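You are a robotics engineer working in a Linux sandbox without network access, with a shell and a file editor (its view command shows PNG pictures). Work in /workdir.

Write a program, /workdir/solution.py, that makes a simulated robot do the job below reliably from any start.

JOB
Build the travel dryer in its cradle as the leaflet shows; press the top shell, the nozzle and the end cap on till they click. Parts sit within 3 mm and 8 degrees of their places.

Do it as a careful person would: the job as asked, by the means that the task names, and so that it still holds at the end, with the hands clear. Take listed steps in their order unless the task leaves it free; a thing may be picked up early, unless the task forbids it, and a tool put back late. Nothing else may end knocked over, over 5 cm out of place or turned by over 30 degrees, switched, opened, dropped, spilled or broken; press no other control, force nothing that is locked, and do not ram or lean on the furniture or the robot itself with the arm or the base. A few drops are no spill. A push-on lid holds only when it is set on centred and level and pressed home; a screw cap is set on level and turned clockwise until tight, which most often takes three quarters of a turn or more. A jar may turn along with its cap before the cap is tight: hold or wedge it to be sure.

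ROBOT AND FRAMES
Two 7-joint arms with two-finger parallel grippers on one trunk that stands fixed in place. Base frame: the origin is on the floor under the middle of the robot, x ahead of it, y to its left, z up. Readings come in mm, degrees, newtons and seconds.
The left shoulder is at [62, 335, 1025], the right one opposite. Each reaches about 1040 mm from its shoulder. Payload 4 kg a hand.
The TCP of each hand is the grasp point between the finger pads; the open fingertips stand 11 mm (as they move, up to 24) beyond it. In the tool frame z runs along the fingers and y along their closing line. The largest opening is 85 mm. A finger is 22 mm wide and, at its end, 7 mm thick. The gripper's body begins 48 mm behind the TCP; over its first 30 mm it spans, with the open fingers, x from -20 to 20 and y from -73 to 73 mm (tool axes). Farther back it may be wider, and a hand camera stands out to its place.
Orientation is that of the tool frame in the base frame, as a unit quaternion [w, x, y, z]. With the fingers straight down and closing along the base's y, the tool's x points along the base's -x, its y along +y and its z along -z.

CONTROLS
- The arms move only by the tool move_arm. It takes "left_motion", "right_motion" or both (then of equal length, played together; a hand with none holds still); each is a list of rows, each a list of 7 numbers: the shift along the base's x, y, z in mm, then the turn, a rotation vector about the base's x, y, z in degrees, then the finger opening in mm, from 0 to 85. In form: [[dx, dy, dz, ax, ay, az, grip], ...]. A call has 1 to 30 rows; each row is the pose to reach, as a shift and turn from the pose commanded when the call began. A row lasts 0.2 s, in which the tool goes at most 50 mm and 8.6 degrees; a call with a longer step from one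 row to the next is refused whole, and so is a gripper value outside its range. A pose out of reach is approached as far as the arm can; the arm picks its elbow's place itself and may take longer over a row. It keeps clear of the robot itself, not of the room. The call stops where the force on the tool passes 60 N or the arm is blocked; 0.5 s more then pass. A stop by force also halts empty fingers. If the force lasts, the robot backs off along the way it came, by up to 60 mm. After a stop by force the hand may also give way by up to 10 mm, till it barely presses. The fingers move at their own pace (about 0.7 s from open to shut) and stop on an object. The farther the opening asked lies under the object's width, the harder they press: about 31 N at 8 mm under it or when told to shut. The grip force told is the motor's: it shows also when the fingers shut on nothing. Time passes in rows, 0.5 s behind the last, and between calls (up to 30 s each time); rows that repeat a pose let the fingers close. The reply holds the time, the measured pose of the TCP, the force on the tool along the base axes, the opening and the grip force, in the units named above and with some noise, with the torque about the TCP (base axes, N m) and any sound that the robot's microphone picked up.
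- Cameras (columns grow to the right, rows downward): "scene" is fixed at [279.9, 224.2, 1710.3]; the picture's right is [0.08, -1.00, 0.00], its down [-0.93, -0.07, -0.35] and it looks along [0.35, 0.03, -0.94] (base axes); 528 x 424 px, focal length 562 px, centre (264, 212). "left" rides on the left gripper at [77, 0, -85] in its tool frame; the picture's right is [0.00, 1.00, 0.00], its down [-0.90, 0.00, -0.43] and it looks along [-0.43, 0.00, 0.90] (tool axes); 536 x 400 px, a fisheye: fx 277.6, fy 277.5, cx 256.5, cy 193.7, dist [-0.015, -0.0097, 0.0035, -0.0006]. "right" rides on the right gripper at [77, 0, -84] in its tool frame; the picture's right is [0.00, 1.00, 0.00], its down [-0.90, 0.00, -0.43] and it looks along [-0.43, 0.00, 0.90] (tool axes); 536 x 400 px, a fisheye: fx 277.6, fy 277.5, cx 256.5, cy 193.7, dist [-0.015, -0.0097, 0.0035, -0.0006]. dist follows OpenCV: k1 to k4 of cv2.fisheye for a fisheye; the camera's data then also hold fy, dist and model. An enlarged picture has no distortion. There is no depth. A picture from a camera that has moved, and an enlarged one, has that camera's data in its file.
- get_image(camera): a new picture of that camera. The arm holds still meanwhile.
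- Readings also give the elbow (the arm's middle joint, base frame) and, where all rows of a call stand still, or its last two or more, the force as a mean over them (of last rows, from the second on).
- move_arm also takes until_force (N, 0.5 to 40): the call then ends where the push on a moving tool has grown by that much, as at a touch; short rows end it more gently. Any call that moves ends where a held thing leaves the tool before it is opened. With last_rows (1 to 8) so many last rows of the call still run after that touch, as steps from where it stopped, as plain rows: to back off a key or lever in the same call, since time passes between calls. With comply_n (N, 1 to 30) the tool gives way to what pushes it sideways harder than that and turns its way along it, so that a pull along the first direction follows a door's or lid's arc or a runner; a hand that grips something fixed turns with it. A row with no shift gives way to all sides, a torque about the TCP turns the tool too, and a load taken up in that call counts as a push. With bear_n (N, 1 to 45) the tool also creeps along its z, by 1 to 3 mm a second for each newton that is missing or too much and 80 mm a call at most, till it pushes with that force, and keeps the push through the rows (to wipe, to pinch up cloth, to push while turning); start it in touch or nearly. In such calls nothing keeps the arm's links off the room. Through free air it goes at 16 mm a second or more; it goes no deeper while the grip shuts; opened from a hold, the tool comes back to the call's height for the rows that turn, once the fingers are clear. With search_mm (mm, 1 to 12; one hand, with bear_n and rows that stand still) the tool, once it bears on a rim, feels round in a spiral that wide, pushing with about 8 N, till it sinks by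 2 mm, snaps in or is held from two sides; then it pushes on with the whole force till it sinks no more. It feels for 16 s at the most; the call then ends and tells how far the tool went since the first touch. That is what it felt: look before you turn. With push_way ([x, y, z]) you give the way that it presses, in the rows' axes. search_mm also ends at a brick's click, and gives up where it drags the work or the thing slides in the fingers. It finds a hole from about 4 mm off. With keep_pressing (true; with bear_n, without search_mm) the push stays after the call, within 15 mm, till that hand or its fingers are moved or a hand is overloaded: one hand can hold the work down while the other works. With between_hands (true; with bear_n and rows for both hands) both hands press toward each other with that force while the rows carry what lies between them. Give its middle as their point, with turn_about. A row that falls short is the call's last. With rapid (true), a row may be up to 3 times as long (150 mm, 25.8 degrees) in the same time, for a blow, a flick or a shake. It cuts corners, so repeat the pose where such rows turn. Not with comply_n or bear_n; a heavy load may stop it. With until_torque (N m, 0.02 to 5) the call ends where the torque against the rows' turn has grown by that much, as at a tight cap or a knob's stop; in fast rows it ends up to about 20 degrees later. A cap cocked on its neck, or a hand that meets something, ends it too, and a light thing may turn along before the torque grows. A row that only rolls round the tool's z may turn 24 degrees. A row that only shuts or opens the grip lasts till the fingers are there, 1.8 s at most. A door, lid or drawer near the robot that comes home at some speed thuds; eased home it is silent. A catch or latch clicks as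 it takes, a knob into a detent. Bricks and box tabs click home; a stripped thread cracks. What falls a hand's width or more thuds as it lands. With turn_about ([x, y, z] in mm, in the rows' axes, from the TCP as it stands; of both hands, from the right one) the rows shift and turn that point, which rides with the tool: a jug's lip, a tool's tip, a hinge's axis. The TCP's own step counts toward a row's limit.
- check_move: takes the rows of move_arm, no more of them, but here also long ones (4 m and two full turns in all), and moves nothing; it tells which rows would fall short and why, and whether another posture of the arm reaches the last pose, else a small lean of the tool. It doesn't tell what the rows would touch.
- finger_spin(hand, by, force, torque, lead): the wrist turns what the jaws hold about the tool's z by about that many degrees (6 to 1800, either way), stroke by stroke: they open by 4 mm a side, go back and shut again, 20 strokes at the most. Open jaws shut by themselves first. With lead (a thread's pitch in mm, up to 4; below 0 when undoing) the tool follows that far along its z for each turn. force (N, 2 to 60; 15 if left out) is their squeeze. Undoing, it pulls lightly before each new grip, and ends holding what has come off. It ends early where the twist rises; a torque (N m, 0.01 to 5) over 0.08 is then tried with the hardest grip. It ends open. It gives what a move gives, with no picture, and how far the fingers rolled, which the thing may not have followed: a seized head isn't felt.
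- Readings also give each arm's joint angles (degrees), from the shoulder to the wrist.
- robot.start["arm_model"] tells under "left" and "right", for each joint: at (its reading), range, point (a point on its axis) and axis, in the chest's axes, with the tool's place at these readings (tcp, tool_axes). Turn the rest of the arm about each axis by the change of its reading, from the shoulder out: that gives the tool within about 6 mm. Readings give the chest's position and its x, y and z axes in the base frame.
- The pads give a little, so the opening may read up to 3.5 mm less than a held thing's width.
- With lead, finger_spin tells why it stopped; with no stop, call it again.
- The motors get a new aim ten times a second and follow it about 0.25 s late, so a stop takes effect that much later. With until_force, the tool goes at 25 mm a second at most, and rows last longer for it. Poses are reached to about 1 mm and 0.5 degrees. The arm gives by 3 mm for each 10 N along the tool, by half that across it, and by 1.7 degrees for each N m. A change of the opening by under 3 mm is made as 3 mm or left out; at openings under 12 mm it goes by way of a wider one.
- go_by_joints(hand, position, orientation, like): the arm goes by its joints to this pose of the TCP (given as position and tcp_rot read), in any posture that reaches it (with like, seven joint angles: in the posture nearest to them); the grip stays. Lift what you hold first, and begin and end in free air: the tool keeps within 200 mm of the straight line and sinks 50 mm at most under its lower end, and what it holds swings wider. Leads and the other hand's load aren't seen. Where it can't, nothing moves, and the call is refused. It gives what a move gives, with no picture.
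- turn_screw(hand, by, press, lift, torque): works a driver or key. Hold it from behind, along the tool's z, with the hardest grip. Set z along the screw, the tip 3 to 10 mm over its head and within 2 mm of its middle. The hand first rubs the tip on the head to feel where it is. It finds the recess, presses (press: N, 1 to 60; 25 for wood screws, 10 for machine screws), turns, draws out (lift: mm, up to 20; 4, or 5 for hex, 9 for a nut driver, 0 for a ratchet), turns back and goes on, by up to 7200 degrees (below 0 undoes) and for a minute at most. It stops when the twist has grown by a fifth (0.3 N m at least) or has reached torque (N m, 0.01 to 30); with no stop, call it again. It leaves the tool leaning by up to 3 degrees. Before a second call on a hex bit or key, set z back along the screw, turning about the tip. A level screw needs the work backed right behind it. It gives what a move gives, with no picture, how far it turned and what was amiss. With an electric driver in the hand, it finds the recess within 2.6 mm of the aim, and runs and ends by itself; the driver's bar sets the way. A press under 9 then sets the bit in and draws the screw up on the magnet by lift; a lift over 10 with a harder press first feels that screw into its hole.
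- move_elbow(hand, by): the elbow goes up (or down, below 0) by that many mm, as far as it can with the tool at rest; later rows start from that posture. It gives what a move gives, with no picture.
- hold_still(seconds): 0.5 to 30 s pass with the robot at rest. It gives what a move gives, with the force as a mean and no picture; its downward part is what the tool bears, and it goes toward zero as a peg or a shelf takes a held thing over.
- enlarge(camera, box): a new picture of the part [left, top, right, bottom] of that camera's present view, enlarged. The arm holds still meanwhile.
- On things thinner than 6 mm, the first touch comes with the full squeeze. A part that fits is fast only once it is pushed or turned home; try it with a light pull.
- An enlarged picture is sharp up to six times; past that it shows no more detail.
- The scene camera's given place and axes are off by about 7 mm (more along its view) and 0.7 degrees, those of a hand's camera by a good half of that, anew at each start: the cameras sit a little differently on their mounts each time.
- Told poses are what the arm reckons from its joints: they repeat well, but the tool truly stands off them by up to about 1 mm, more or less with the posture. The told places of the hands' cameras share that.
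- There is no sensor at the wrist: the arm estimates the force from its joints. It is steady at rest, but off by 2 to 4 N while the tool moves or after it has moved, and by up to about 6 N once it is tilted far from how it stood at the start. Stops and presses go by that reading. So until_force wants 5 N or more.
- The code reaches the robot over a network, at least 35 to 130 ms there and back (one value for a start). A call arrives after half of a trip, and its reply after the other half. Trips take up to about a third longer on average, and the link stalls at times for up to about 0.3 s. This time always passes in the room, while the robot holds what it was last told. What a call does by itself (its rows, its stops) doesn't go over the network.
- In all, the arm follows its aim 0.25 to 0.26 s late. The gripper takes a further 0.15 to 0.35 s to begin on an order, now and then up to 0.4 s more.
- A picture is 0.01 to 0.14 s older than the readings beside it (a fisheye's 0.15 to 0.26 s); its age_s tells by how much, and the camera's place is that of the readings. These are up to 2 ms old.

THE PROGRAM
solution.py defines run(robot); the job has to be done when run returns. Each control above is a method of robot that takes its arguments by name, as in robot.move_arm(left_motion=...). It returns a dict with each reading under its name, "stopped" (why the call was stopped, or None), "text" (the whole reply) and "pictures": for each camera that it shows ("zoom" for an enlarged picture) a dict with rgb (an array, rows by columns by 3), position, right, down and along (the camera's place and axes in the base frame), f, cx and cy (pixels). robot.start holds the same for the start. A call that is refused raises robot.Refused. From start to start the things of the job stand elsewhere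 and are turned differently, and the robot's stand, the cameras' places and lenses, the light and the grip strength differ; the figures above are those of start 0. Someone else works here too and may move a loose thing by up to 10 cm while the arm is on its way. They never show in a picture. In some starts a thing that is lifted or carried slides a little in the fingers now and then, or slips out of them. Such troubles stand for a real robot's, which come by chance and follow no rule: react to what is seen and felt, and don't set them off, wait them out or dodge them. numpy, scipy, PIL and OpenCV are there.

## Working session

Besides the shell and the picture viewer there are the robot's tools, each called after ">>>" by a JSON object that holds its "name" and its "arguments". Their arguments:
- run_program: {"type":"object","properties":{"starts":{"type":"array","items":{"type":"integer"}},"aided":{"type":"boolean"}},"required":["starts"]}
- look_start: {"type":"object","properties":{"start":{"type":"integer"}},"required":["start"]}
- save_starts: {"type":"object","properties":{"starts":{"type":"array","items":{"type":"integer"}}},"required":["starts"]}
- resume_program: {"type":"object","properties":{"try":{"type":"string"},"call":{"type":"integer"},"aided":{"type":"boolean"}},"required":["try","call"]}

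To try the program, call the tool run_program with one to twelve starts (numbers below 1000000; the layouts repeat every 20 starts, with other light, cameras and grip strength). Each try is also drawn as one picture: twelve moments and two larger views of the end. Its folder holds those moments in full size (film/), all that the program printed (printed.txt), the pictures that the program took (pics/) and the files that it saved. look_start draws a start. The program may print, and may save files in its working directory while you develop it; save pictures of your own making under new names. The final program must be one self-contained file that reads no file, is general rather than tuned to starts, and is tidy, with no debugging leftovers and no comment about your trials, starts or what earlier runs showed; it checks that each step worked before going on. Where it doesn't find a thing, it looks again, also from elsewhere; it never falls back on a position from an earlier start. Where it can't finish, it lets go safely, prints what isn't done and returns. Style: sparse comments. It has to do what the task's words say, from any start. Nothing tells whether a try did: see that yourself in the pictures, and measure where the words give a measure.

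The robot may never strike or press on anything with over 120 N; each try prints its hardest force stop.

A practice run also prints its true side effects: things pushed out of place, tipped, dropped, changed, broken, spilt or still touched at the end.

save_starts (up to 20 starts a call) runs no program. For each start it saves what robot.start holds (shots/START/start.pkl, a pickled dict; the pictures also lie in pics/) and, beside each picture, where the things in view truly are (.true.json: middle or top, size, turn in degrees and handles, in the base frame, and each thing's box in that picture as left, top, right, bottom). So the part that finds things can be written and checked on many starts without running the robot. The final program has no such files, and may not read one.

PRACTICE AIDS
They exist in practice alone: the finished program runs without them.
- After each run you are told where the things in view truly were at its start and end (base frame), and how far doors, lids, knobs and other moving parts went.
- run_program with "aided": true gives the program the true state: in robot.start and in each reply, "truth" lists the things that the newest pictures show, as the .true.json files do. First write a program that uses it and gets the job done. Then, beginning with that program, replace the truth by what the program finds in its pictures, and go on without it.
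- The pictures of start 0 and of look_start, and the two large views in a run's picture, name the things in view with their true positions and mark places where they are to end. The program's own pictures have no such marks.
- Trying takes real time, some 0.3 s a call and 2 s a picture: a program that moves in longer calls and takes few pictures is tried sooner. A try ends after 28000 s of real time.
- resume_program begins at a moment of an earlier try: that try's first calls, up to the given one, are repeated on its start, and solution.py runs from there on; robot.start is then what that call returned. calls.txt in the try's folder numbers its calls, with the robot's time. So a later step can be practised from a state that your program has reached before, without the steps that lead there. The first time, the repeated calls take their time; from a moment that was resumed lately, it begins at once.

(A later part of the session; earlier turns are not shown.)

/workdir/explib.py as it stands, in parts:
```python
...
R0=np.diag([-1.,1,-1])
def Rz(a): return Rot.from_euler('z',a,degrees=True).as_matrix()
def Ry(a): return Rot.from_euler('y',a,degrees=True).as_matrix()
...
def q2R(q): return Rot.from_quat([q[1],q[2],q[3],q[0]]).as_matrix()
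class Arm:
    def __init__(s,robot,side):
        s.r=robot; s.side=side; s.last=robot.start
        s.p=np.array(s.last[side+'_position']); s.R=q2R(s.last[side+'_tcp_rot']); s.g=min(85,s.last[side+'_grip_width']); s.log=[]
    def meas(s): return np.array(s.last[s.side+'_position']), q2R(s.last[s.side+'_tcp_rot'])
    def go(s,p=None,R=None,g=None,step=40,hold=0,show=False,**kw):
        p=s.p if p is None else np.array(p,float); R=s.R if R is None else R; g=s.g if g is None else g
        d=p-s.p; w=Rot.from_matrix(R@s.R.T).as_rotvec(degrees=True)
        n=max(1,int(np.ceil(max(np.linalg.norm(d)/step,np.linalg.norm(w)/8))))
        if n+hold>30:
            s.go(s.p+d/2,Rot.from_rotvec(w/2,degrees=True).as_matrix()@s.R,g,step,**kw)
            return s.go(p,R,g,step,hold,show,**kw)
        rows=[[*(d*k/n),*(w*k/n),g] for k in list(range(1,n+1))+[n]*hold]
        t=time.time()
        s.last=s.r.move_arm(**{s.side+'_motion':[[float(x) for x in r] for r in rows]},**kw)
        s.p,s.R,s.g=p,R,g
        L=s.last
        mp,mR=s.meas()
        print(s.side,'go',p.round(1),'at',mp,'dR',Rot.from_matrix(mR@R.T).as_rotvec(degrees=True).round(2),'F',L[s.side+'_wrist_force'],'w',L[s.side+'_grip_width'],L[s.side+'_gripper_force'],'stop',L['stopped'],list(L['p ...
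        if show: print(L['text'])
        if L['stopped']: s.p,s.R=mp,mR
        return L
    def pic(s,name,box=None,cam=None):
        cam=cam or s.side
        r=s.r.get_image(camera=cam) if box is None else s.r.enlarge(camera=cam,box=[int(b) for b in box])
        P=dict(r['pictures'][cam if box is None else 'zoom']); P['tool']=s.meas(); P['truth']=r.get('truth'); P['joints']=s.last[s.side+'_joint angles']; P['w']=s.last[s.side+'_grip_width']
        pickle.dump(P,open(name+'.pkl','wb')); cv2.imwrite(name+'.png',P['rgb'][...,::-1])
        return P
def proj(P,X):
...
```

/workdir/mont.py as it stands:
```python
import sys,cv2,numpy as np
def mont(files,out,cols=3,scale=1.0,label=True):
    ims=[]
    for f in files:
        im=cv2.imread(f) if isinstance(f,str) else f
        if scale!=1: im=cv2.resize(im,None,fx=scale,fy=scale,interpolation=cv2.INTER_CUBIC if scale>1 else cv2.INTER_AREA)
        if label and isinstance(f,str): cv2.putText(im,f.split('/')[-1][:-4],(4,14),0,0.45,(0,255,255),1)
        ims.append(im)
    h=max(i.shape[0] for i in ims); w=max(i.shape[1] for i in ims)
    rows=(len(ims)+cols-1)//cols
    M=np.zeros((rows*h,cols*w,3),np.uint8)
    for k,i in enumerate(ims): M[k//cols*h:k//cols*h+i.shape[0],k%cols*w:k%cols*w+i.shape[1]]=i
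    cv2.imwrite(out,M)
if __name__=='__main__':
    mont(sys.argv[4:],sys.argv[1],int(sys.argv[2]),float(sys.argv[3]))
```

>>> {"name": "run_program", "arguments": {"starts": [3], "aided": true}}

```text
start 3: the program ran to its end; ended at 15 s after 22 calls; force stops 0; side effects: none; picture: runs/004_start3/film.png
truly, at the start (base frame, mm): heater middle [765.0, 425.0, 760.0], turned 152.0 degrees; fan motor middle [830.0, 521.0, 760.0], turned -130.0 degrees; mouth grille middle [682.0, 420.0, 761.0], turned 0.0 degrees; intake screen middle [682.0, 500.0, 764.0], turned 0.0 degrees; cold shot button middle [623.0, 182.0, 750.0], turned -84.0 degrees; switch block middle [568.0, 179.0, 750.0], turned 60.0 degrees; capacitor middle [593.0, 11.0, 750.0], turned -13.0 degrees; cord inlet middle [561.0, 288.0, 750.0], turned 100.0 degrees; top shell middle [730.0, 98.0, 763.0], turned -90.0 degrees; slim nozzle middle [596.0, 410.0, 766.0], turned 90.0 degrees; end cap middle [595.0, 511.0, 769.0], turned 180.0 degrees; bottom shell middle [690.0, 293.0, 771.0], turned -90.0 degrees; filter cap middle [728.0, -188.0, 884.0], turned -25.0 degrees; lint basket middle [728.0, -188.0, 883.0], turned -90.0 degrees
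truly, at the end (base frame, mm): heater middle [765.0, 425.0, 760.0], turned 152.0 degrees; fan motor middle [830.0, 521.0, 760.0], turned -130.0 degrees; mouth grille middle [682.0, 420.0, 761.0], turned 0.0 degrees; intake screen middle [682.0, 500.0, 764.0], turned 0.0 degrees; cold shot button middle [623.0, 182.0, 750.0], turned -84.0 degrees; switch block middle [568.0, 179.0, 750.0], turned 60.0 degrees; capacitor middle [593.0, 11.0, 750.0], turned -13.0 degrees; cord inlet middle [561.0, 288.0, 750.0], turned 100.0 degrees; top shell middle [730.0, 98.0, 763.0], turned -90.0 degrees; slim nozzle middle [596.0, 410.0, 766.0], turned 90.0 degrees; end cap middle [595.0, 511.0, 769.0], turned 180.0 degrees; bottom shell middle [690.0, 293.0, 771.0], turned -90.0 degrees; travel dryer leaflet middle [939.0, 255.0, 873.0], turned -91.0 degrees; new fan middle [668.0, -53.0, 752.0], turned -90.0 degrees; filter cap middle [728.0, -188.0, 884.0], turned -25.0 degrees; lint basket middle [728.0, -188.0, 883.0], turned -90.0 degrees
996e-03],
       [ 1.999996e-03,  9.999980e-01, -1.999996e-06],
       [-1.999996e-03,  1.999996e-06, -9.999980e-01]])), 'joints': [13.0, 52.8, 23.9, 56.2, -19.5, 74.2, -172.4], 'w': 85.3}
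{'position': array([614.1, 292.7, 964.4]), 'right': array([2.3e-03, 1.0e+00, 4.0e-04]), 'down': array([ 0.9023, -0.0022,  0.4312]), 'along': array([ 4.312e-01, -7.000e-04, -9.023e-01]), 'f': 1231.8, 'cx': 542.3, 'cy': 76.4, 'age_s': 0.216, 'tool': (array([690.6, 293.6, 880.8]), array([[-9.999960e-01,  1.999996e-03,  1.999996e-03],
       [ 1.999996e-03,  9.999980e-01, -1.999996e-06],
       [-1.999996e-03,  1.999996e-06, -9.999980e-01]])), 'joints': [13.0, 52.8, 23.9, 56.2, -19.5, 74.2, -172.4], 'w': 85.3}
{'position': array([614. , 292.7, 964.4]), 'right': array([2.3e-03, 1.0e+00, 4.0e-04]), 'down': array([ 0.9023, -0.0022,  0.4312]), 'along': array([ 4.312e-01, -7.000e-04, -9.023e-01]), 'f': 1305.1, 'cx': 190.3, 'cy': 369.9, 'age_s': 0.22, 'tool': (array([690.6, 293.6, 880.8]), array([[-9.999960e-01,  1.999996e-03,  1.999996e-03],
       [ 1.999996e-03,  9.999980e-01, -1.999996e-06],
       [-1.999996e-03,  1.999996e-06, -9.999980e-01]])), 'joints': [13.0, 52.8, 23.9, 56.2, -19.5, 74.2, -172.4], 'w': 85.3}
{'position': array([614. , 292.7, 964.4]), 'right': array([2.3e-03, 1.0e+00, 4.0e-04]), 'down': array([ 0.9023, -0.0022,  0.4312]), 'along': array([ 4.312e-01, -7.000e-04, -9.023e-01]), 'f': 1090.3, 'cx': 186.6, 'cy': 709.3, 'age_s': 0.223, 'tool': (array([690.6, 293.6, 880.8]), array([[-9.999960e-01,  1.999996e-03,  1.999996e-03],
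       [ 1.999996e-03,  9.999980e-01, -1.999996e-06],
       [-1.999996e-03,  1.999996e-06, -9.999980e-01]])), 'joints': [13.0, 52.8, 23.9, 56.2, -19.5, 74.2, -172.4], 'w': 85.3}
left go [ 690.  293. 1000.] at [690.3 292.7 999.7] dR [ 0.   -0.11 -0.11] F [2.0, 0.3, -0.1] w 85.3 0.2 stop None [] t 7.8 2.3
left go [ 690.  293. 1000.] at [690.4 292.8 999.7] dR [ 0.   -0.11 -0.11] F [2.0, 0.1, -0.2] w 85.3 0.0 stop None [] t 9.3 1.5
left go [ 690.  293. 1000.] at [ 690.3  292.7 1000.7] dR [ 0.   -0.11 -0.11] F [1.2, 0.2, 0.0] w 60.3 0.1 stop None [] t 10.7 1.6
left go [ 690.  293. 1000.] at [ 690.3  292.7 1000.7] dR [ 0.   -0.11 -0.11] F [1.6, 0.3, 0.1] w 40.3 0.1 stop None [] t 12.0 1.1
left go [ 690.  293. 1000.] at [ 690.3  292.7 1000.7] dR [ 0.   -0.11 -0.11] F [1.5, 0.4, 0.0] w 20.3 0.1 stop None [] t 13.2 1.1
left go [ 690.  293. 1000.] at [ 690.3  292.7 1000.7] dR [ 0.   -0.11 -0.11] F [1.4, 0.4, 0.0] w 0.0 28.7 stop None [] t 14.6 1.5
```

```bash
cd /workdir; D=$(ls -d runs/* | tail -1); ls $D $D/pics; cut -c1-600 $D/printed.txt; python3 mont.py v/a.png 3 1 $D/a0.png $D/a1.png $D/z_*.png
```

```text
runs/004_start3:
a0.pkl
a0.png
a1.pkl
a1.png
calls.txt
film
film.png
g0.pkl
g0.png
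g20.pkl
g20.png
g40.pkl
g40.png
g60.pkl
g60.png
g85.pkl
g85.png
pics
printed.txt
solution.py
z_all.pkl
z_all.png
z_barrel.pkl
z_barrel.png
z_front.pkl
z_front.png
z_h1.pkl
z_h1.png
z_h2.pkl
z_h2.png
z_mid.pkl
z_mid.png
z_rear.pkl
z_rear.png

runs/004_start3/pics:
000_left.json
000_left.png
000_right.json
000_right.png
000_scene.json
000_scene.png
002_left.json
002_left.png
005_left.json
005_left.png
006_zoom.json
006_zoom.png
007_zoom.json
007_zoom.png
008_zoom.json
008_zoom.png
009_zoom.json
009_zoom.png
010_zoom.json
010_zoom.png
011_zoom.json
011_zoom.png
012_zoom.json
012_zoom.png
015_left.json
015_left.png
018_left.json
018_left.png
020_left.json
020_left.png
022_left.json
022_left.png
024_left.json
024_left.png
left go [ 690.  293. 1000.] at [ 689.7  293.9 1001. ] dR [ 0.   -0.11 -0.11] F [1.5, -2.4, -0.1] w 85.3 0.1 stop None [] t 2.9 3.6
clock: 2.9
left_position: [689.7, 293.9, 1001.0]
left_tcp_rot: [0.001, 0.001, 1.0, 0.0]
left_wrist_force: [1.5, -2.4, -0.1]
left_wrist_torque: [0.26, 0.08, 0.0]
left_grip_width: 85.3
left_gripper_force: 0.1
left_joint angles: [11.0, 49.2, 24.5, 40.6, -18.3, 92.6, -175.3]
left_elbow: [375.0, 275.0, 1298.2]
right_position: [376.1, 4.1, 1085.2]
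right_tcp_rot: [0.0, 0.0, 1.0, 0.0]
right_wrist_force: [-0.2, -0.3, 1.4]
right_wrist_torque: [0.06, 0.01, -0.03]
right_grip_width: 85.3
right_gripper_force: 0.0
right_joint angles: [46.2, 20.4, -0.3, 74.1, 0.1, 85.5, 133.5]
right_elbow: [165.0, -228.1, 1419.1]
left joints allow a turn about the tool's z of: [360.0, 0.0]
chest position: [0.1, 0.1, 1024.7]
chest axes: [[1.0, 0.0, 0.0], [0.0, 1.0, 0.0], [0.0, 0.0, 1.0]]
left go [690. 293. 880.] at [690.6 293.6 880.8] dR [ 0.   -0.11 -0.11] F [0.6, 0.7, 1.7] w 85.3 0.1 stop None [] t 5.3 2.0
clock: 5.3
left_position: [690.6, 293.6, 880.8]
left_tcp_rot: [0.001, 0.001, 1.0, 0.0]
left_wrist_force: [0.6, 0.7, 1.7]
left_mean force: [0.64, -0.05, 0.55]
left_wrist_torque: [-0.09, 0.0, -0.08]
left_grip_width: 85.3
left_gripper_force: 0.1
left_joint angles: [13.0, 52.8, 23.9, 56.2, -19.5, 74.2, -172.4]
left_elbow: [390.1, 259.8, 1277.0]
right_position: [376.1, 4.0, 1085.2]
right_tcp_rot: [0.0, 0.0, 1.0, 0.0]
right_wrist_force: [0.4, 0.0, 2.3]
right_mean force: [0.4, -0.04, 2.24]
right_wrist_torque: [0.01, 0.13, -0.08]
right_grip_width: 85.3
right_gripper_force: 0.1
right_joint angles: [46.2, 20.4, -0.3, 74.1, 0.1, 85.5, 133.5]
right_elbow: [165.0, -228.1, 1419.1]
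left joints allow a turn about the tool's z of: [360.0, -10.0]
chest position: [0.1, 0.1, 1024.7]
chest axes: [[1.0, 0.0, 0.0], [0.0, 1.0, 0.0], [0.0, 0.0, 1.0]]
{'position': array([614.1, 292.7, 964.6]), 'right': array([2.2e-03, 1.0e+00, 4.0e-04]), 'down': array([ 0.9022, -0.0021,  0.4313]), 'along': array([ 4.313e-01, -6.000e-04, -9.022e-01]), 'f': 277.6, 'cx': 256.5, 'cy': 193.7, 'fy': 277.5, 'dist': array([-0.015 , -0.0097,  0.0035, -0.0006]), 'model': 'fisheye', 'age_s': 0.214, 'tool': (array([690.6, 293.6, 880.8]), array([[-9.999960e-01,  1.999996e-03,  1.999996e-03],
       [ 1.999996e-03,  9.999980e-01, -1.999996e-06],
       [-1.999996e-03,  1.999996e-06, -9.999980e-01]])), 'truth': [{'name': 'heater', 'centre': [765.0, 425.0, 760.0], 'size': [40.0, 40.0, 44.0], 'yaw': 152.0, 'tilt': 90, 'foot_top_z': [740.0, 780.0]}, {'name': 'fan motor', 'centre': [830.0, 521.0, 760.0], 'size': [40.0, 40.0, 38.0], 'yaw': -130.0, 'tilt': 90, 'foot_top_z': [740.0, 780.0]}, {'name': 'mouth grille', 'centre': [682.0, 420.0, 761.0], 'size': [42.0, 42.0, 5.0], 'yaw': 0.0, 'tilt': 90, 'foot_top_z': [739.0, 783.0]}, {'name': 'intake screen', 'centre': [682.0, 500.0, 764.0], 'size': [47.0, 47.0, 5.0], 'yaw': 0.0, 'tilt': 90, 'foot
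{'position': array([614.1, 292.7, 964.5]), 'right': array([2.2e-03, 1.0e+00, 4.0e-04]), 'down': array([ 0.9022, -0.0021,  0.4313]), 'along': array([ 4.313e-01, -7.000e-04, -9.022e-01]), 'f': 489.2, 'cx': 266.5, 'cy': 313.9, 'age_s': 0.241, 'tool': (array([690.6, 293.6, 880.8]), array([[-9.999960e-01,  1.999996e-03,  1.999996e-03],
       [ 1.999996e-03,  9.999980e-01, -1.999996e-06],
       [-1.999996e-03,  1.999996e-06, -9.999980e-01]])), 'joints': [13.0, 52.8, 23.9, 56.2, -19.5, 74.2, -172.4], 'w': 85.3}
{'position': array([614.1, 292.7, 964.5]), 'right': array([2.3e-03, 1.0e+00, 4.0e-04]), 'down': array([ 0.9023, -0.0022,  0.4312]), 'along': array([ 4.312e-01, -7.000e-04, -9.023e-01]), 'f': 590.6, 'cx': 266.4, 'cy': 166.0, 'age_s': 0.22, 'tool': (array([690.6, 293.6, 880.8]), array([[-9.999960e-01,  1.999996e-03,  1.999996e-03],
       [ 1.999996e-03,  9.999980e-01, -1.999996e-06],
       [-1.999996e-03,  1.999996e-06, -9.999980e-01]])), 'joints': [13.0, 52.8, 23.9, 56.2, -19.5, 74.2, -172.4], 'w': 85.3}
{'position': array([614.1, 292.7, 964.4]), 'right': array([2.3e-03, 1.0e+00, 4.0e-04]), 'down': array([ 0.9023, -0.0021,  0.4312]), 'along': array([ 4.312e-01, -7.000e-04, -9.023e-01]), 'f': 1246.9, 'cx': 25.5, 'cy': 75.6, 'age_s': 0.234, 'tool': (array([690.6, 293.6, 880.8]), array([[-9.999960e-01,  1.999996e-03,  1.999996e-03],
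       [ 1.999996e-03,  9.999980e-01, -1.999996e-06],
       [-1.999996e-03,  1.999996e-06, -9.999980e-01]])), 'joints': [13.0, 52.8, 23.9, 56.2, -19.5, 74.2, -172.4], 'w': 85.3}
{'position': array([614.1, 292.7, 964.4]), 'right': array([2.3e-03, 1.0e+00, 4.0e-04]), 'down': array([ 0.9023, -0.0021,  0.4312]), 'along': array([ 4.312e-01, -7.000e-04, -9.023e-01]), 'f': 1293.0, 'cx': 265.3, 'cy': 71.3, 'age_s': 0.237, 'tool': (array([690.6, 293.6, 880.8]), array([[-9.999960e-01,  1.999996e-03,  1.999996e-03],
       [ 1.999996e-03,  9.999980e-01, -1.999996e-06],
       [-1.999996e-03,  1.999996e-06, -9.999980e-01]])), 'joints': [13.0, 52.8, 23.9, 56.2, -19.5, 74.2, -172.4], 'w': 85.3}
{'position': array([614.1, 292.7, 964.4]), 'right': array([2.3e-03, 1.0e+00, 4.0e-04]), 'down': array([ 0.9023, -0.0022,  0.4312]), 'along': array([ 4.312e-01, -7.000e-04, -9.023e-01]), 'f': 1231.8, 'cx': 542.3, 'cy': 76.4, 'age_s': 0.216, 'tool': (array([690.6, 293.6, 880.8]), array([[-9.999960e-01,  1.999996e-03,  1.999996e-03],
       [ 1.999996e-03,  9.999980e-01, -1.999996e-06],
       [-1.999996e-03,  1.999996e-06, -9.999980e-01]])), 'joints': [13.0, 52.8, 23.9, 56.2, -19.5, 74.2, -172.4], 'w': 85.3}
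{'position': array([614. , 292.7, 964.4]), 'right': array([2.3e-03, 1.0e+00, 4.0e-04]), 'down': array([ 0.9023, -0.0022,  0.4312]), 'along': array([ 4.312e-01, -7.000e-04, -9.023e-01]), 'f': 1305.1, 'cx': 190.3, 'cy': 369.9, 'age_s': 0.22, 'tool': (array([690.6, 293.6, 880.8]), array([[-9.999960e-01,  1.999996e-03,  1.999996e-03],
       [ 1.999996e-03,  9.999980e-01, -1.999996e-06],
       [-1.999996e-03,  1.999996e-06, -9.999980e-01]])), 'joints': [13.0, 52.8, 23.9, 56.2, -19.5, 74.2, -172.4], 'w': 85.3}
{'position': array([614. , 292.7, 964.4]), 'right': array([2.3e-03, 1.0e+00, 4.0e-04]), 'down': array([ 0.9023, -0.0022,  0.4312]), 'along': array([ 4.312e-01, -7.000e-04, -9.023e-01]), 'f': 1090.3, 'cx': 186.6, 'cy': 709.3, 'age_s': 0.223, 'tool': (array([690.6, 293.6, 880.8]), array([[-9.999960e-01,  1.999996e-03,  1.999996e-03],
       [ 1.999996e-03,  9.999980e-01, -1.999996e-06],
       [-1.999996e-03,  1.999996e-06, -9.999980e-01]])), 'joints': [13.0, 52.8, 23.9, 56.2, -19.5, 74.2, -172.4], 'w': 85.3}
left go [ 690.  293. 1000.] at [690.3 292.7 999.7] dR [ 0.   -0.11 -0.11] F [2.0, 0.3, -0.1] w 85.3 0.2 stop None [] t 7.8 2.3
left go [ 690.  293. 1000.] at [690.4 292.8 999.7] dR [ 0.   -0.11 -0.11] F [2.0, 0.1, -0.2] w 85.3 0.0 stop None [] t 9.3 1.5
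left go [ 690.  293. 1000.] at [ 690.3  292.7 1000.7] dR [ 0.   -0.11 -0.11] F [1.2, 0.2, 0.0] w 60.3 0.1 stop None [] t 10.7 1.6
left go [ 690.  293. 1000.] at [ 690.3  292.7 1000.7] dR [ 0.   -0.11 -0.11] F [1.6, 0.3, 0.1] w 40.3 0.1 stop None [] t 12.0 1.1
left go [ 690.  293. 1000.] at [ 690.3  292.7 1000.7] dR [ 0.   -0.11 -0.11] F [1.5, 0.4, 0.0] w 20.3 0.1 stop None [] t 13.2 1.1
left go [ 690.  293. 1000.] at [ 690.3  292.7 1000.7] dR [ 0.   -0.11 -0.11] F [1.4, 0.4, 0.0] w 0.0 28.7 stop None [] t 14.6 1.5
```

View /workdir/v/a.png

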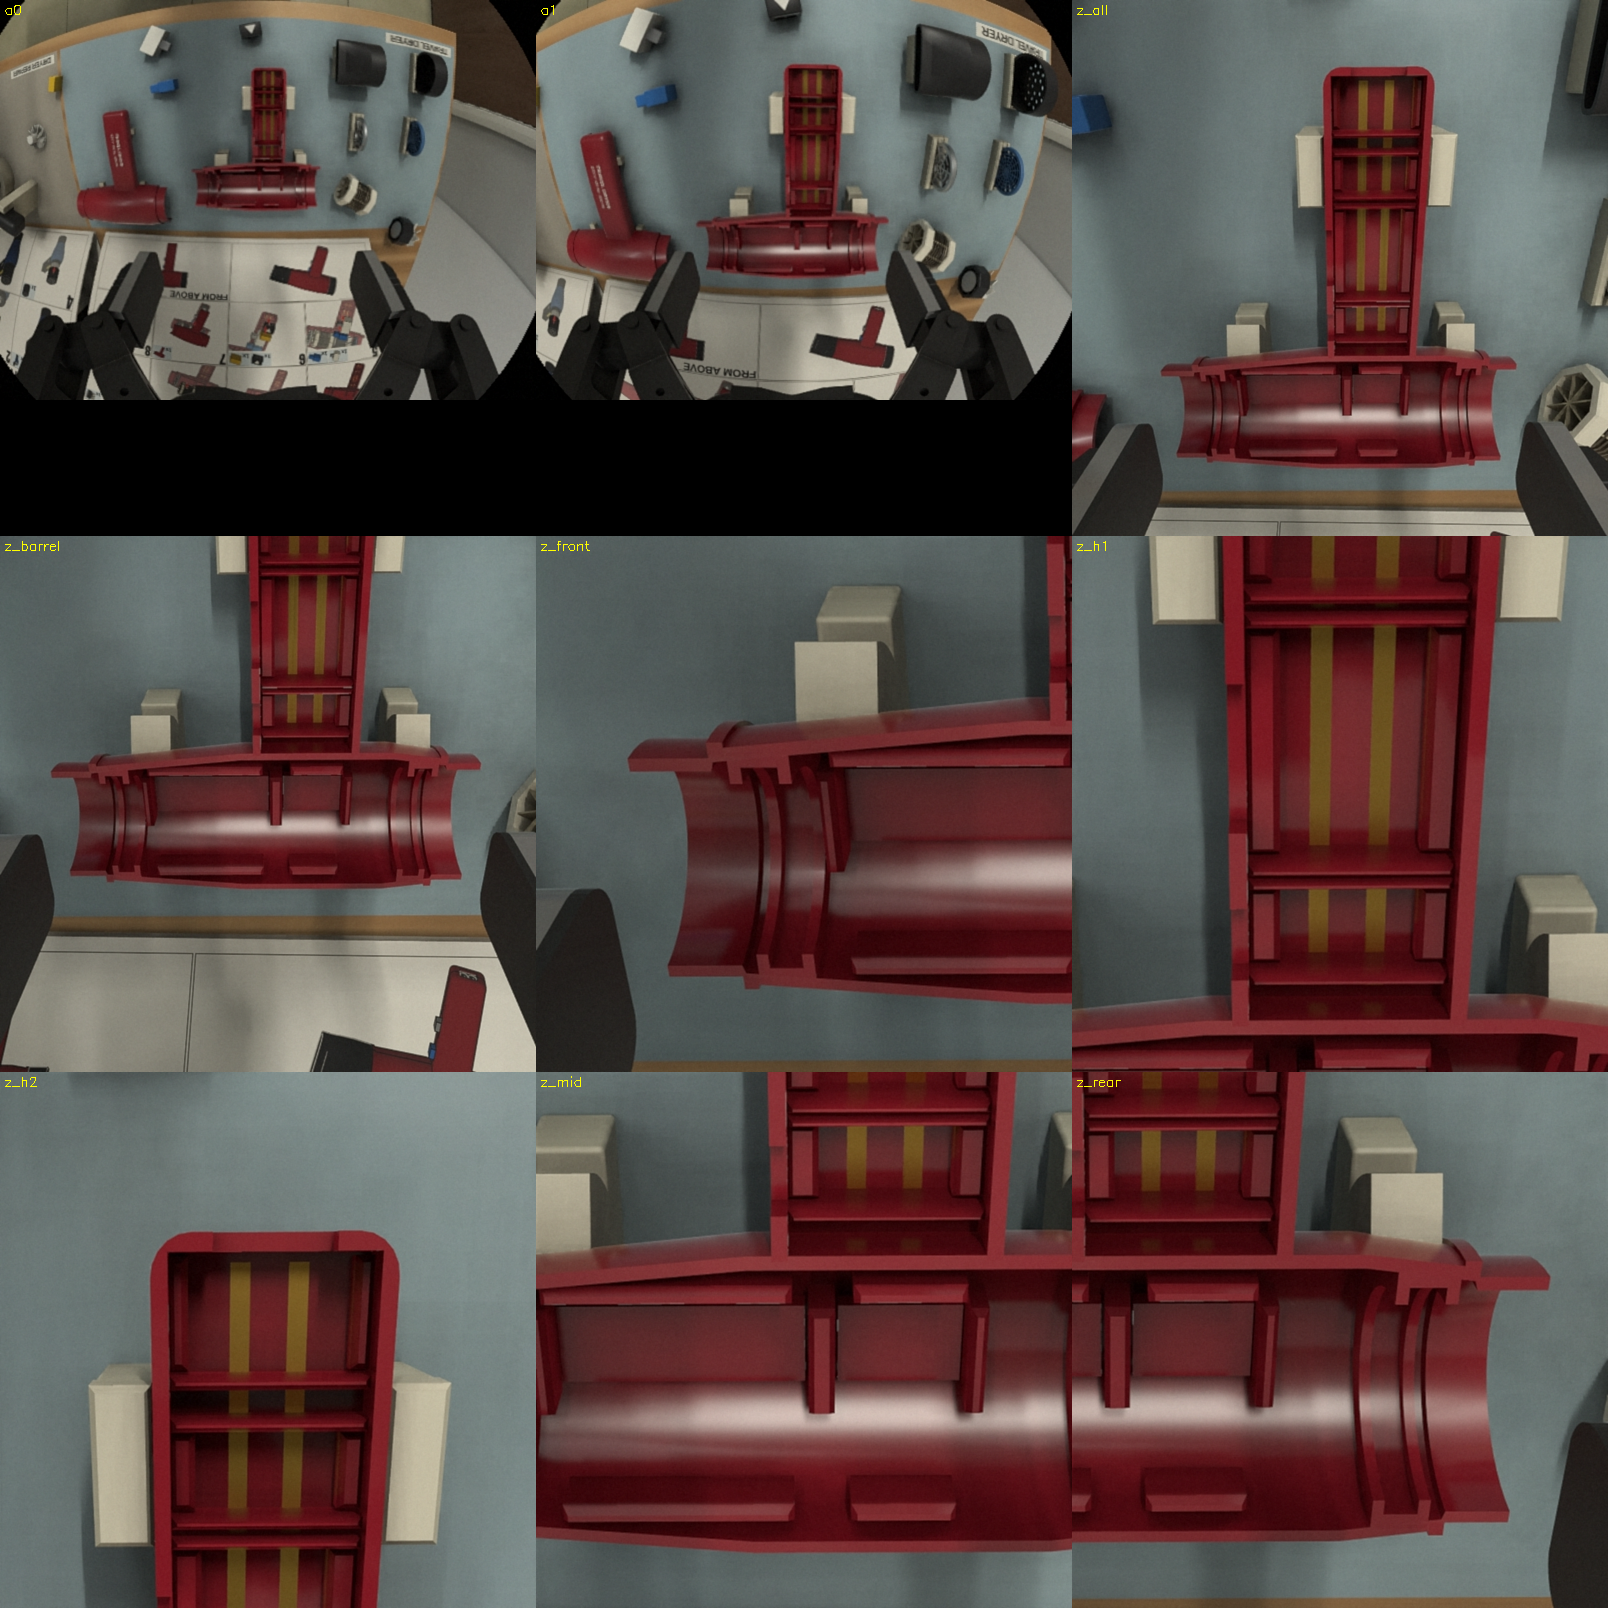

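```bash
cd /workdir; D=runs/004_start3; python3 mont.py v/a.png 2 1.3 $D/g85.png $D/g60.png $D/g20.png $D/g0.png; python3 - <<'E'
import pickle,numpy as np,json
from explib import *
for i in range(0,20,3):
    s=pickle.load(open(f'shots/{i}/start.pkl','rb'))
    for side in ['left','right']:
        P=s['pictures'][side]; R=q2R(s[side+'_tcp_rot']); p=np.array(s[side+'_position'])
        print(i,side,(R.T@(P['position']-p)).round(1),(R.T@P['along']).round(3),P['f'],P['fy'],P['cx'],P['cy'],P['dist'],P['rgb'].shape, s[side+'_joint angles'][6])
    P=s['pictures']['scene'];print('   ',P['f'],P['cx'],P['cy'],P['rgb'].shape,P.get('dist'))
for i in range(20):
    for c in ['left','right','scene']:
        for t in json.load(open(f'shots/{i}/pics/000_{c}.true.json'))['things']:
            if 'leaflet' in t['name']: print(i,t)
P=pickle.load(open('runs/004_start3/a0.pkl','rb'))
print([t for t in P['truth'] if 'leaflet' in t['name'] or 'bottom' in t['name']])
E
```

```text
0 left [ 77.   -0.8 -84. ] [-0.43   0.002  0.903] 277.6 277.5 256.5 193.7 [-0.015  -0.0097  0.0035 -0.0006] (400, 536, 3) -149.8
0 right [ 76.9  -1.2 -83.3] [-0.431  0.003  0.902] 277.6 277.5 256.5 193.7 [-0.015  -0.0097  0.0035 -0.0006] (400, 536, 3) 134.3
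    562.0 264.0 212.0 (424, 528, 3) None
3 left [ 76.1  -0.4 -84.4] [-0.429 -0.002  0.903] 277.6 277.5 256.5 193.7 [-0.015  -0.0097  0.0035 -0.0006] (400, 536, 3) -155.6
3 right [ 75.9  -0.9 -84. ] [-0.429 -0.     0.903] 277.6 277.5 256.5 193.7 [-0.015  -0.0097  0.0035 -0.0006] (400, 536, 3) 133.5
    582.5 264.0 212.0 (424, 528, 3) None
6 left [ 75.9   0.  -83.9] [-0.431 -0.001  0.903] 277.6 277.5 256.5 193.7 [-0.015  -0.0097  0.0035 -0.0006] (400, 536, 3) -144.5
6 right [ 76.    0.2 -83.7] [-0.431  0.     0.902] 277.6 277.5 256.5 193.7 [-0.015  -0.0097  0.0035 -0.0006] (400, 536, 3) 134.6
    533.5 264.0 212.0 (424, 528, 3) None
9 left [ 76.8  -0.6 -83.8] [-0.43   0.     0.903] 277.6 277.5 256.5 193.7 [-0.015  -0.0097  0.0035 -0.0006] (400, 536, 3) -155.1
9 right [ 76.4  -0.8 -83.7] [-0.43  -0.001  0.903] 277.6 277.5 256.5 193.7 [-0.015  -0.0097  0.0035 -0.0006] (400, 536, 3) -138.0
    582.5 264.0 212.0 (424, 528, 3) None
12 left [ 76.1  -0.5 -84. ] [-0.429  0.001  0.903] 277.6 277.5 256.5 193.7 [-0.015  -0.0097  0.0035 -0.0006] (400, 536, 3) -161.1
12 right [ 75.9   0.  -83.7] [-0.43   0.     0.903] 277.6 277.5 256.5 193.7 [-0.015  -0.0097  0.0035 -0.0006] (400, 536, 3) -140.4
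    582.5 264.0 212.0 (424, 528, 3) None
15 left [ 76.4  -0.9 -84.1] [-0.43   0.001  0.903] 277.6 277.5 256.5 193.7 [-0.015  -0.0097  0.0035 -0.0006] (400, 536, 3) -140.7
15 right [ 76.1  -0.5 -83.6] [-0.43   0.002  0.903] 277.6 277.5 256.5 193.7 [-0.015  -0.0097  0.0035 -0.0006] (400, 536, 3) 136.3
    582.5 264.0 212.0 (424, 528, 3) None
18 left [ 77.4  -0.4 -84.2] [-0.429  0.001  0.903] 277.6 277.5 256.5 193.7 [-0.015  -0.0097  0.0035 -0.0006] (400, 536, 3) -134.2
18 right [ 77.3  -0.9 -83.8] [-0.429  0.     0.903] 277.6 277.5 256.5 193.7 [-0.015  -0.0097  0.0035 -0.0006] (400, 536, 3) 130.7
    582.5 264.0 212.0 (424, 528, 3) None
[{'name': 'bottom shell', 'centre': [690.0, 293.0, 771.0], 'size': [148.0, 166.0, 30.0], 'yaw': -90.0, 'tilt': 0, 'foot_top_z': [756.0, 786.0]}, {'name': 'travel dryer leaflet', 'centre': [939.0, 255.0, 873.0], 'size': [420.0, 193.0, 265.0], 'yaw': -91.0, 'tilt': 0, 'foot_top_z': [740.0, 1005.0]}]
```

View /workdir/v/a.png

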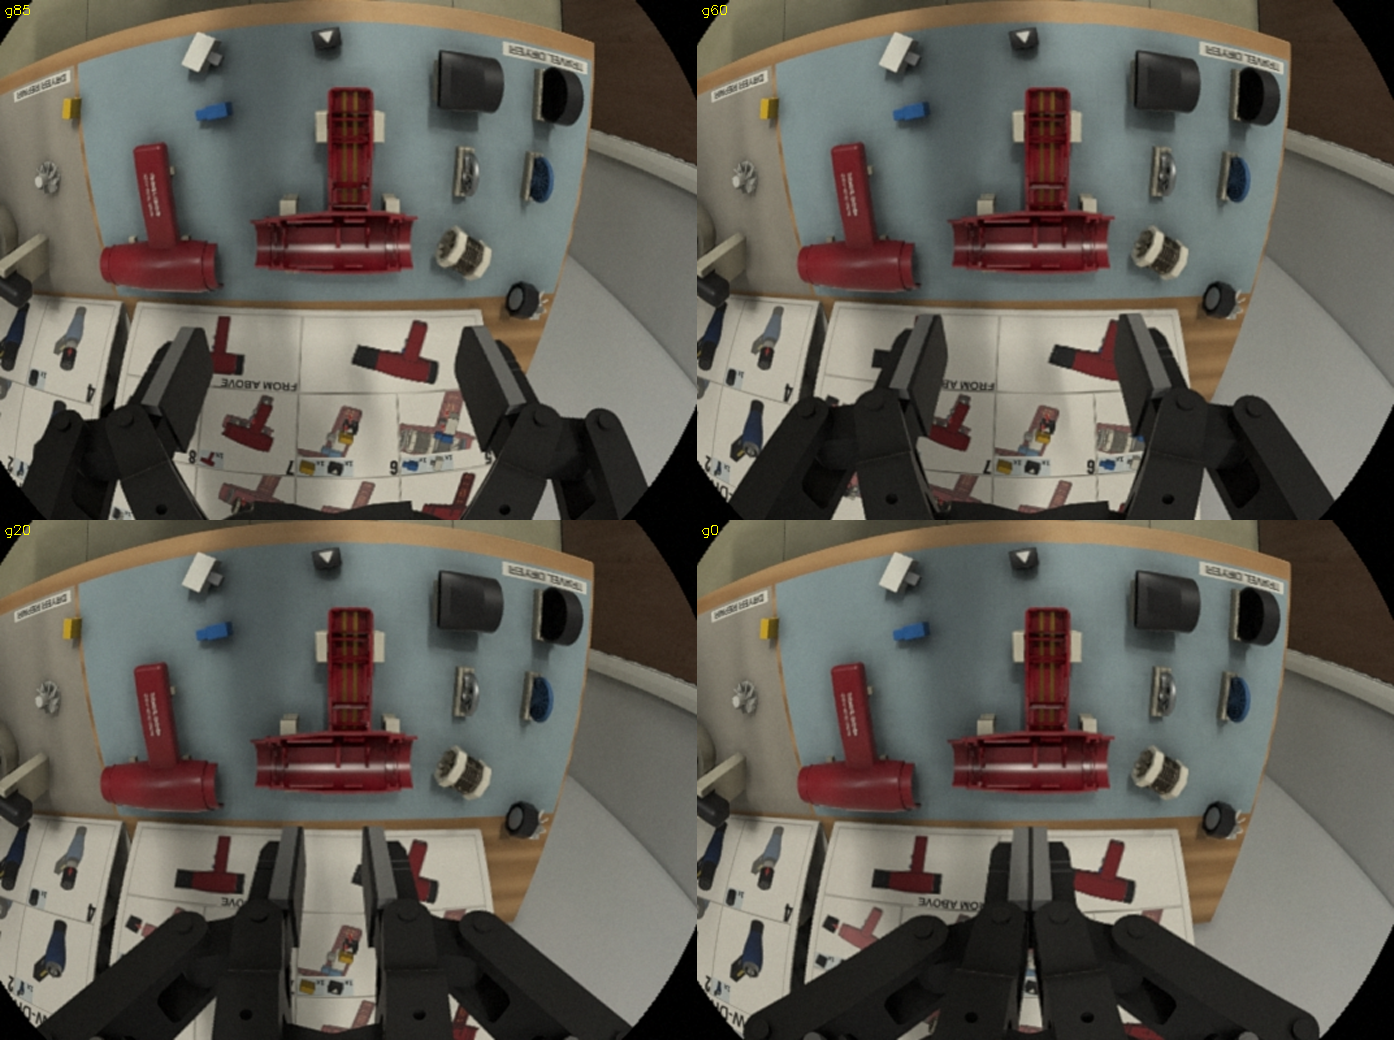

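```bash
cd /workdir; python3 - <<'E'
s=open('explib.py').read()
s=s.replace("        print(s.side,'go'","        if s.verbose or L['stopped'] or np.linalg.norm(mp-p)>3: print(s.side,'go'").replace("class Arm:\n","class Arm:\n    verbose=False\n")
s=s.replace("    def pic(s,name","    def still(s,t=0.5): s.last=s.r.hold_still(seconds=t); return s.last\n    def zoom(s,name,P,X,size):\n        d=np.linalg.norm(np.array(X)-P['position']); u,v=proj(P,X); h=max(45,P['f']*size/2/d)\n        return s.pic(name,[u-h,v-h,u+h,v+h]) if 0<u<536 and 0<v<400 else None\n    def pic(s,name")
s=s.replace("box=[int(b) for b in box]","box=[int(b) for b in np.clip(box,0,[536,400,536,400])]")
open('explib.py','w').write(s)
E
cat explib.py > solution.py; cat >> solution.py <<'E'

def run(robot):
    a=Arm(robot,'left')
    k=0
    def view(p,yaw,tilt,zooms=(),g=85):
        nonlocal k
        a.go(p,Rz(yaw)@Ry(tilt)@R0,g); a.still(1.0)
        P=a.pic(f'f{k:02d}')
        for n,X,sz in zooms: a.zoom(f'z{k:02d}_{n}',P,X,sz)
        k+=1
    S=[('shell',[690,293,780],190)]
    B=[('rear',[747,335,780],75),('mid',[747,293,780],75),('front',[747,248,780],75),('h1',[690,305,780],75),('h2',[632,305,780],75)]
    view([690,293,1000],0,0,S)
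    view([620,200,950],0,0,S)
    view([620,380,950],0,0,S)
    view([740,293,860],0,0,S+B)
    view([660,293,850],0,0,S+B[3:])
    view([780,293,860],0,-15,S+B[:3])
    view([690,293,900],-45,0,S)
    view([690,270,860],-90,0,S+B)
    view([690,293,900],-135,0,S)
    view([660,293,860],-180,0,S+B)
    view([690,293,900],-225,0,S)
    view([690,310,860],-270,0,S+B)
    view([690,293,900],-180,0)
    view([690,293,900],-90,0)
    # parts
    view([690,460,860],0,0,[('grille',[682,420,761],70),('screen',[682,500,764],70),('heater',[765,425,760],80),('nozzle',[596,410,766],85),('cap',[595,511,769],85)])
    view([600,460,860],0,0,[('grille',[682,420,761],70),('screen',[682,500,764],70),('nozzle',[596,410,766],85),('cap',[595,511,769],85)])
    view([640,430,860],-90,0,[('grille',[682,420,761],70),('screen',[682,500,764],70),('heater',[765,425,760],80),('nozzle',[596,410,766],85),('cap',[595,511,769],85)])
    view([640,490,860],-270,0,[('grille',[682,420,761],70),('screen',[682,500,764],70),('heater',[765,425,760],80),('nozzle',[596,410,766],85),('cap',[595,511,769],85),('motor',[830,521,760],80)])
    view([790,490,850],0,-15,[('heater',[765,425,760],80),('motor',[830,521,760],80)])
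    SM=[('button',[623,182,750],55),('switch',[568,179,750],65),('inlet',[561,288,750],50)]
    view([610,220,830],0,0,SM)
    view([590,200,830],-90,0,SM)
    view([590,250,830],-270,0,SM)
    TS=[('top',[730,98,763],200),('topb',[785,98,763],160),('toph',[700,110,763],130)]
    view([700,98,880],0,0,TS+[('capa',[593,11,750],50)])
    view([690,70,880],-90,0,TS+[('capa',[593,11,750],50)])
    view([690,130,880],-270,0,TS)
    a.go([690,130,900],Rz(-130)@R0)
    view([640,180,830],0,0)
    for g in [85,60,40,20,5]:
        a.go(g=g); a.still(0.5); a.pic(f'g{g}',[268-(45+g*1.1),200,268+45+g*1.1,360])
E
sed -i 's/        a.go(p,Rz(yaw)@Ry(tilt)@R0,g); a.still(1.0)/        while abs(yaw-a.yaw)>100:\n            a.yaw+=90*np.sign(yaw-a.yaw); a.go(a.p+[0,0,max(0,880-a.p[2])],Rz(a.yaw)@R0)\n        a.yaw=yaw; a.go(p,Rz(yaw)@Ry(tilt)@R0,g); a.still(1.0)/; s/^    k=0$/    k=0; a.yaw=0/; s/    a.go(\[690,130,900\],Rz(-130)@R0)//' solution.py
```

```text
(no output)
```

>>> {"name": "run_program", "arguments": {"starts": [3]}}

```text
start 3: the program ran to its end; ended at 149 s after 181 calls; force stops 0; side effects: none; picture: runs/005_start3/film.png
truly, at the start (base frame, mm): heater middle [765.0, 425.0, 760.0], turned 152.0 degrees; fan motor middle [830.0, 521.0, 760.0], turned -130.0 degrees; mouth grille middle [682.0, 420.0, 761.0], turned 0.0 degrees; intake screen middle [682.0, 500.0, 764.0], turned 0.0 degrees; cold shot button middle [623.0, 182.0, 750.0], turned -84.0 degrees; switch block middle [568.0, 179.0, 750.0], turned 60.0 degrees; capacitor middle [593.0, 11.0, 750.0], turned -13.0 degrees; cord inlet middle [561.0, 288.0, 750.0], turned 100.0 degrees; top shell middle [730.0, 98.0, 763.0], turned -90.0 degrees; slim nozzle middle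 [596.0, 410.0, 766.0], turned 90.0 degrees; end cap middle [595.0, 511.0, 769.0], turned 180.0 degrees; bottom shell middle [690.0, 293.0, 771.0], turned -90.0 degrees; filter cap middle [728.0, -188.0, 884.0], turned -25.0 degrees; lint basket middle [728.0, -188.0, 883.0], turned -90.0 degrees
truly, at the end (base frame, mm): heater middle [765.0, 425.0, 760.0], turned 152.0 degrees; fan motor middle [830.0, 521.0, 760.0], turned -130.0 degrees; mouth grille middle [682.0, 420.0, 761.0], turned 0.0 degrees; intake screen middle [682.0, 500.0, 764.0], turned 0.0 degrees; cold shot button middle [623.0, 182.0, 750.0], turned -84.0 degrees; switch block middle [568.0, 179.0, 750.0], turned 60.0 degrees; capacitor middle [593.0, 11.0, 750.0], turned -13.0 degrees; cord inlet middle [561.0, 288.0, 750.0], turned 100.0 degrees; top shell middle [730.0, 98.0, 763.0], turned -90.0 degrees; slim nozzle middle [596.0, 410.0, 766.0], turned 90.0 degrees; end cap middle [595.0, 511.0, 769.0], turned 180.0 degrees; bottom shell middle [690.0, 293.0, 771.0], turned -90.0 degrees; new fan middle [668.0, -53.0, 752.0], turned -90.0 degrees; travel dryer leaflet middle [939.0, 255.0, 873.0], turned -91.0 degrees; blow-dryer body middle [750.0, -142.0, 813.0], turned -25.0 degrees; lint basket middle [728.0, -188.0, 883.0], turned -90.0 degrees
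left go [700.  98. 880.] at [690.9 110.9 880.6] dR [-0.11  0.23 -8.14] F [0.5, -0.3, 0.8] w 85.3 0.0 stop None [] t 113.2 4.3
left go [690.  70. 880.] at [680.7  83.3 880.7] dR [-0.08  0.24 -8.11] F [-0.1, 0.6, 2.7] w 85.3 0.1 stop None [] t 118.1 2.7
left go [690.  70. 880.] at [680.3  83.7 880.6] dR [ 0.34  0.   -8.15] F [1.0, -0.5, 1.2] w 85.3 0.0 stop None [] t 123.0 2.6
left go [690. 130. 880.] at [679.8 143.4 881.1] dR [ 0.   -0.16 -8.44] F [1.1, 1.0, 1.5] w 85.3 0.1 stop None [] t 125.9 2.9
left go [690. 130. 880.] at [680.3 143.5 880.1] dR [-0.11  0.11 -8.02] F [2.3, 1.6, 0.6] w 85.3 0.1 stop None [] t 130.7 2.2
left go [690. 130. 880.] at [680.5 143.2 880.6] dR [-0.16  0.16 -8.03] F [1.6, -1.5, 1.3] w 85.3 0.0 stop None [] t 133.6 2.4
left go [640. 180. 830.] at [630.1 193.1 830. ] dR [ 0.   -0.23 -8.02] F [-0.7, -0.5, 1.0] w 85.3 0.0 stop None [] t 136.6 2.8
left go [640. 180. 830.] at [630.2 193.  830.3] dR [ 0.   -0.23 -8.15] F [-0.6, -0.9, 0.9] w 85.3 0.1 stop None [] t 139.0 0.6
left go [640. 180. 830.] at [630.2 193.  830.3] dR [ 0.   -0.23 -8.15] F [-0.7, -0.7, 1.1] w 60.3 0.0 stop None [] t 141.2 0.9
left go [640. 180. 830.] at [630.2 193.  830.3] dR [ 0.   -0.23 -8.15] F [-0.6, -0.9, 1.1] w 40.3 0.1 stop None [] t 143.5 0.8
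left go [640. 180. 830.] at [630.2 193.  830.3] dR [ 0.   -0.23 -8.15] F [-0.4, -0.7, 1.0] w 20.3 0.2 stop None [] t 145.8 0.9
left go [640. 180. 830.] at [630.2 193.  830.3] dR [ 0.   -0.23 -8.15] F [-0.4, -0.9, 1.0] w 4.7 0.0 stop None [] t 148.3 1.0
```

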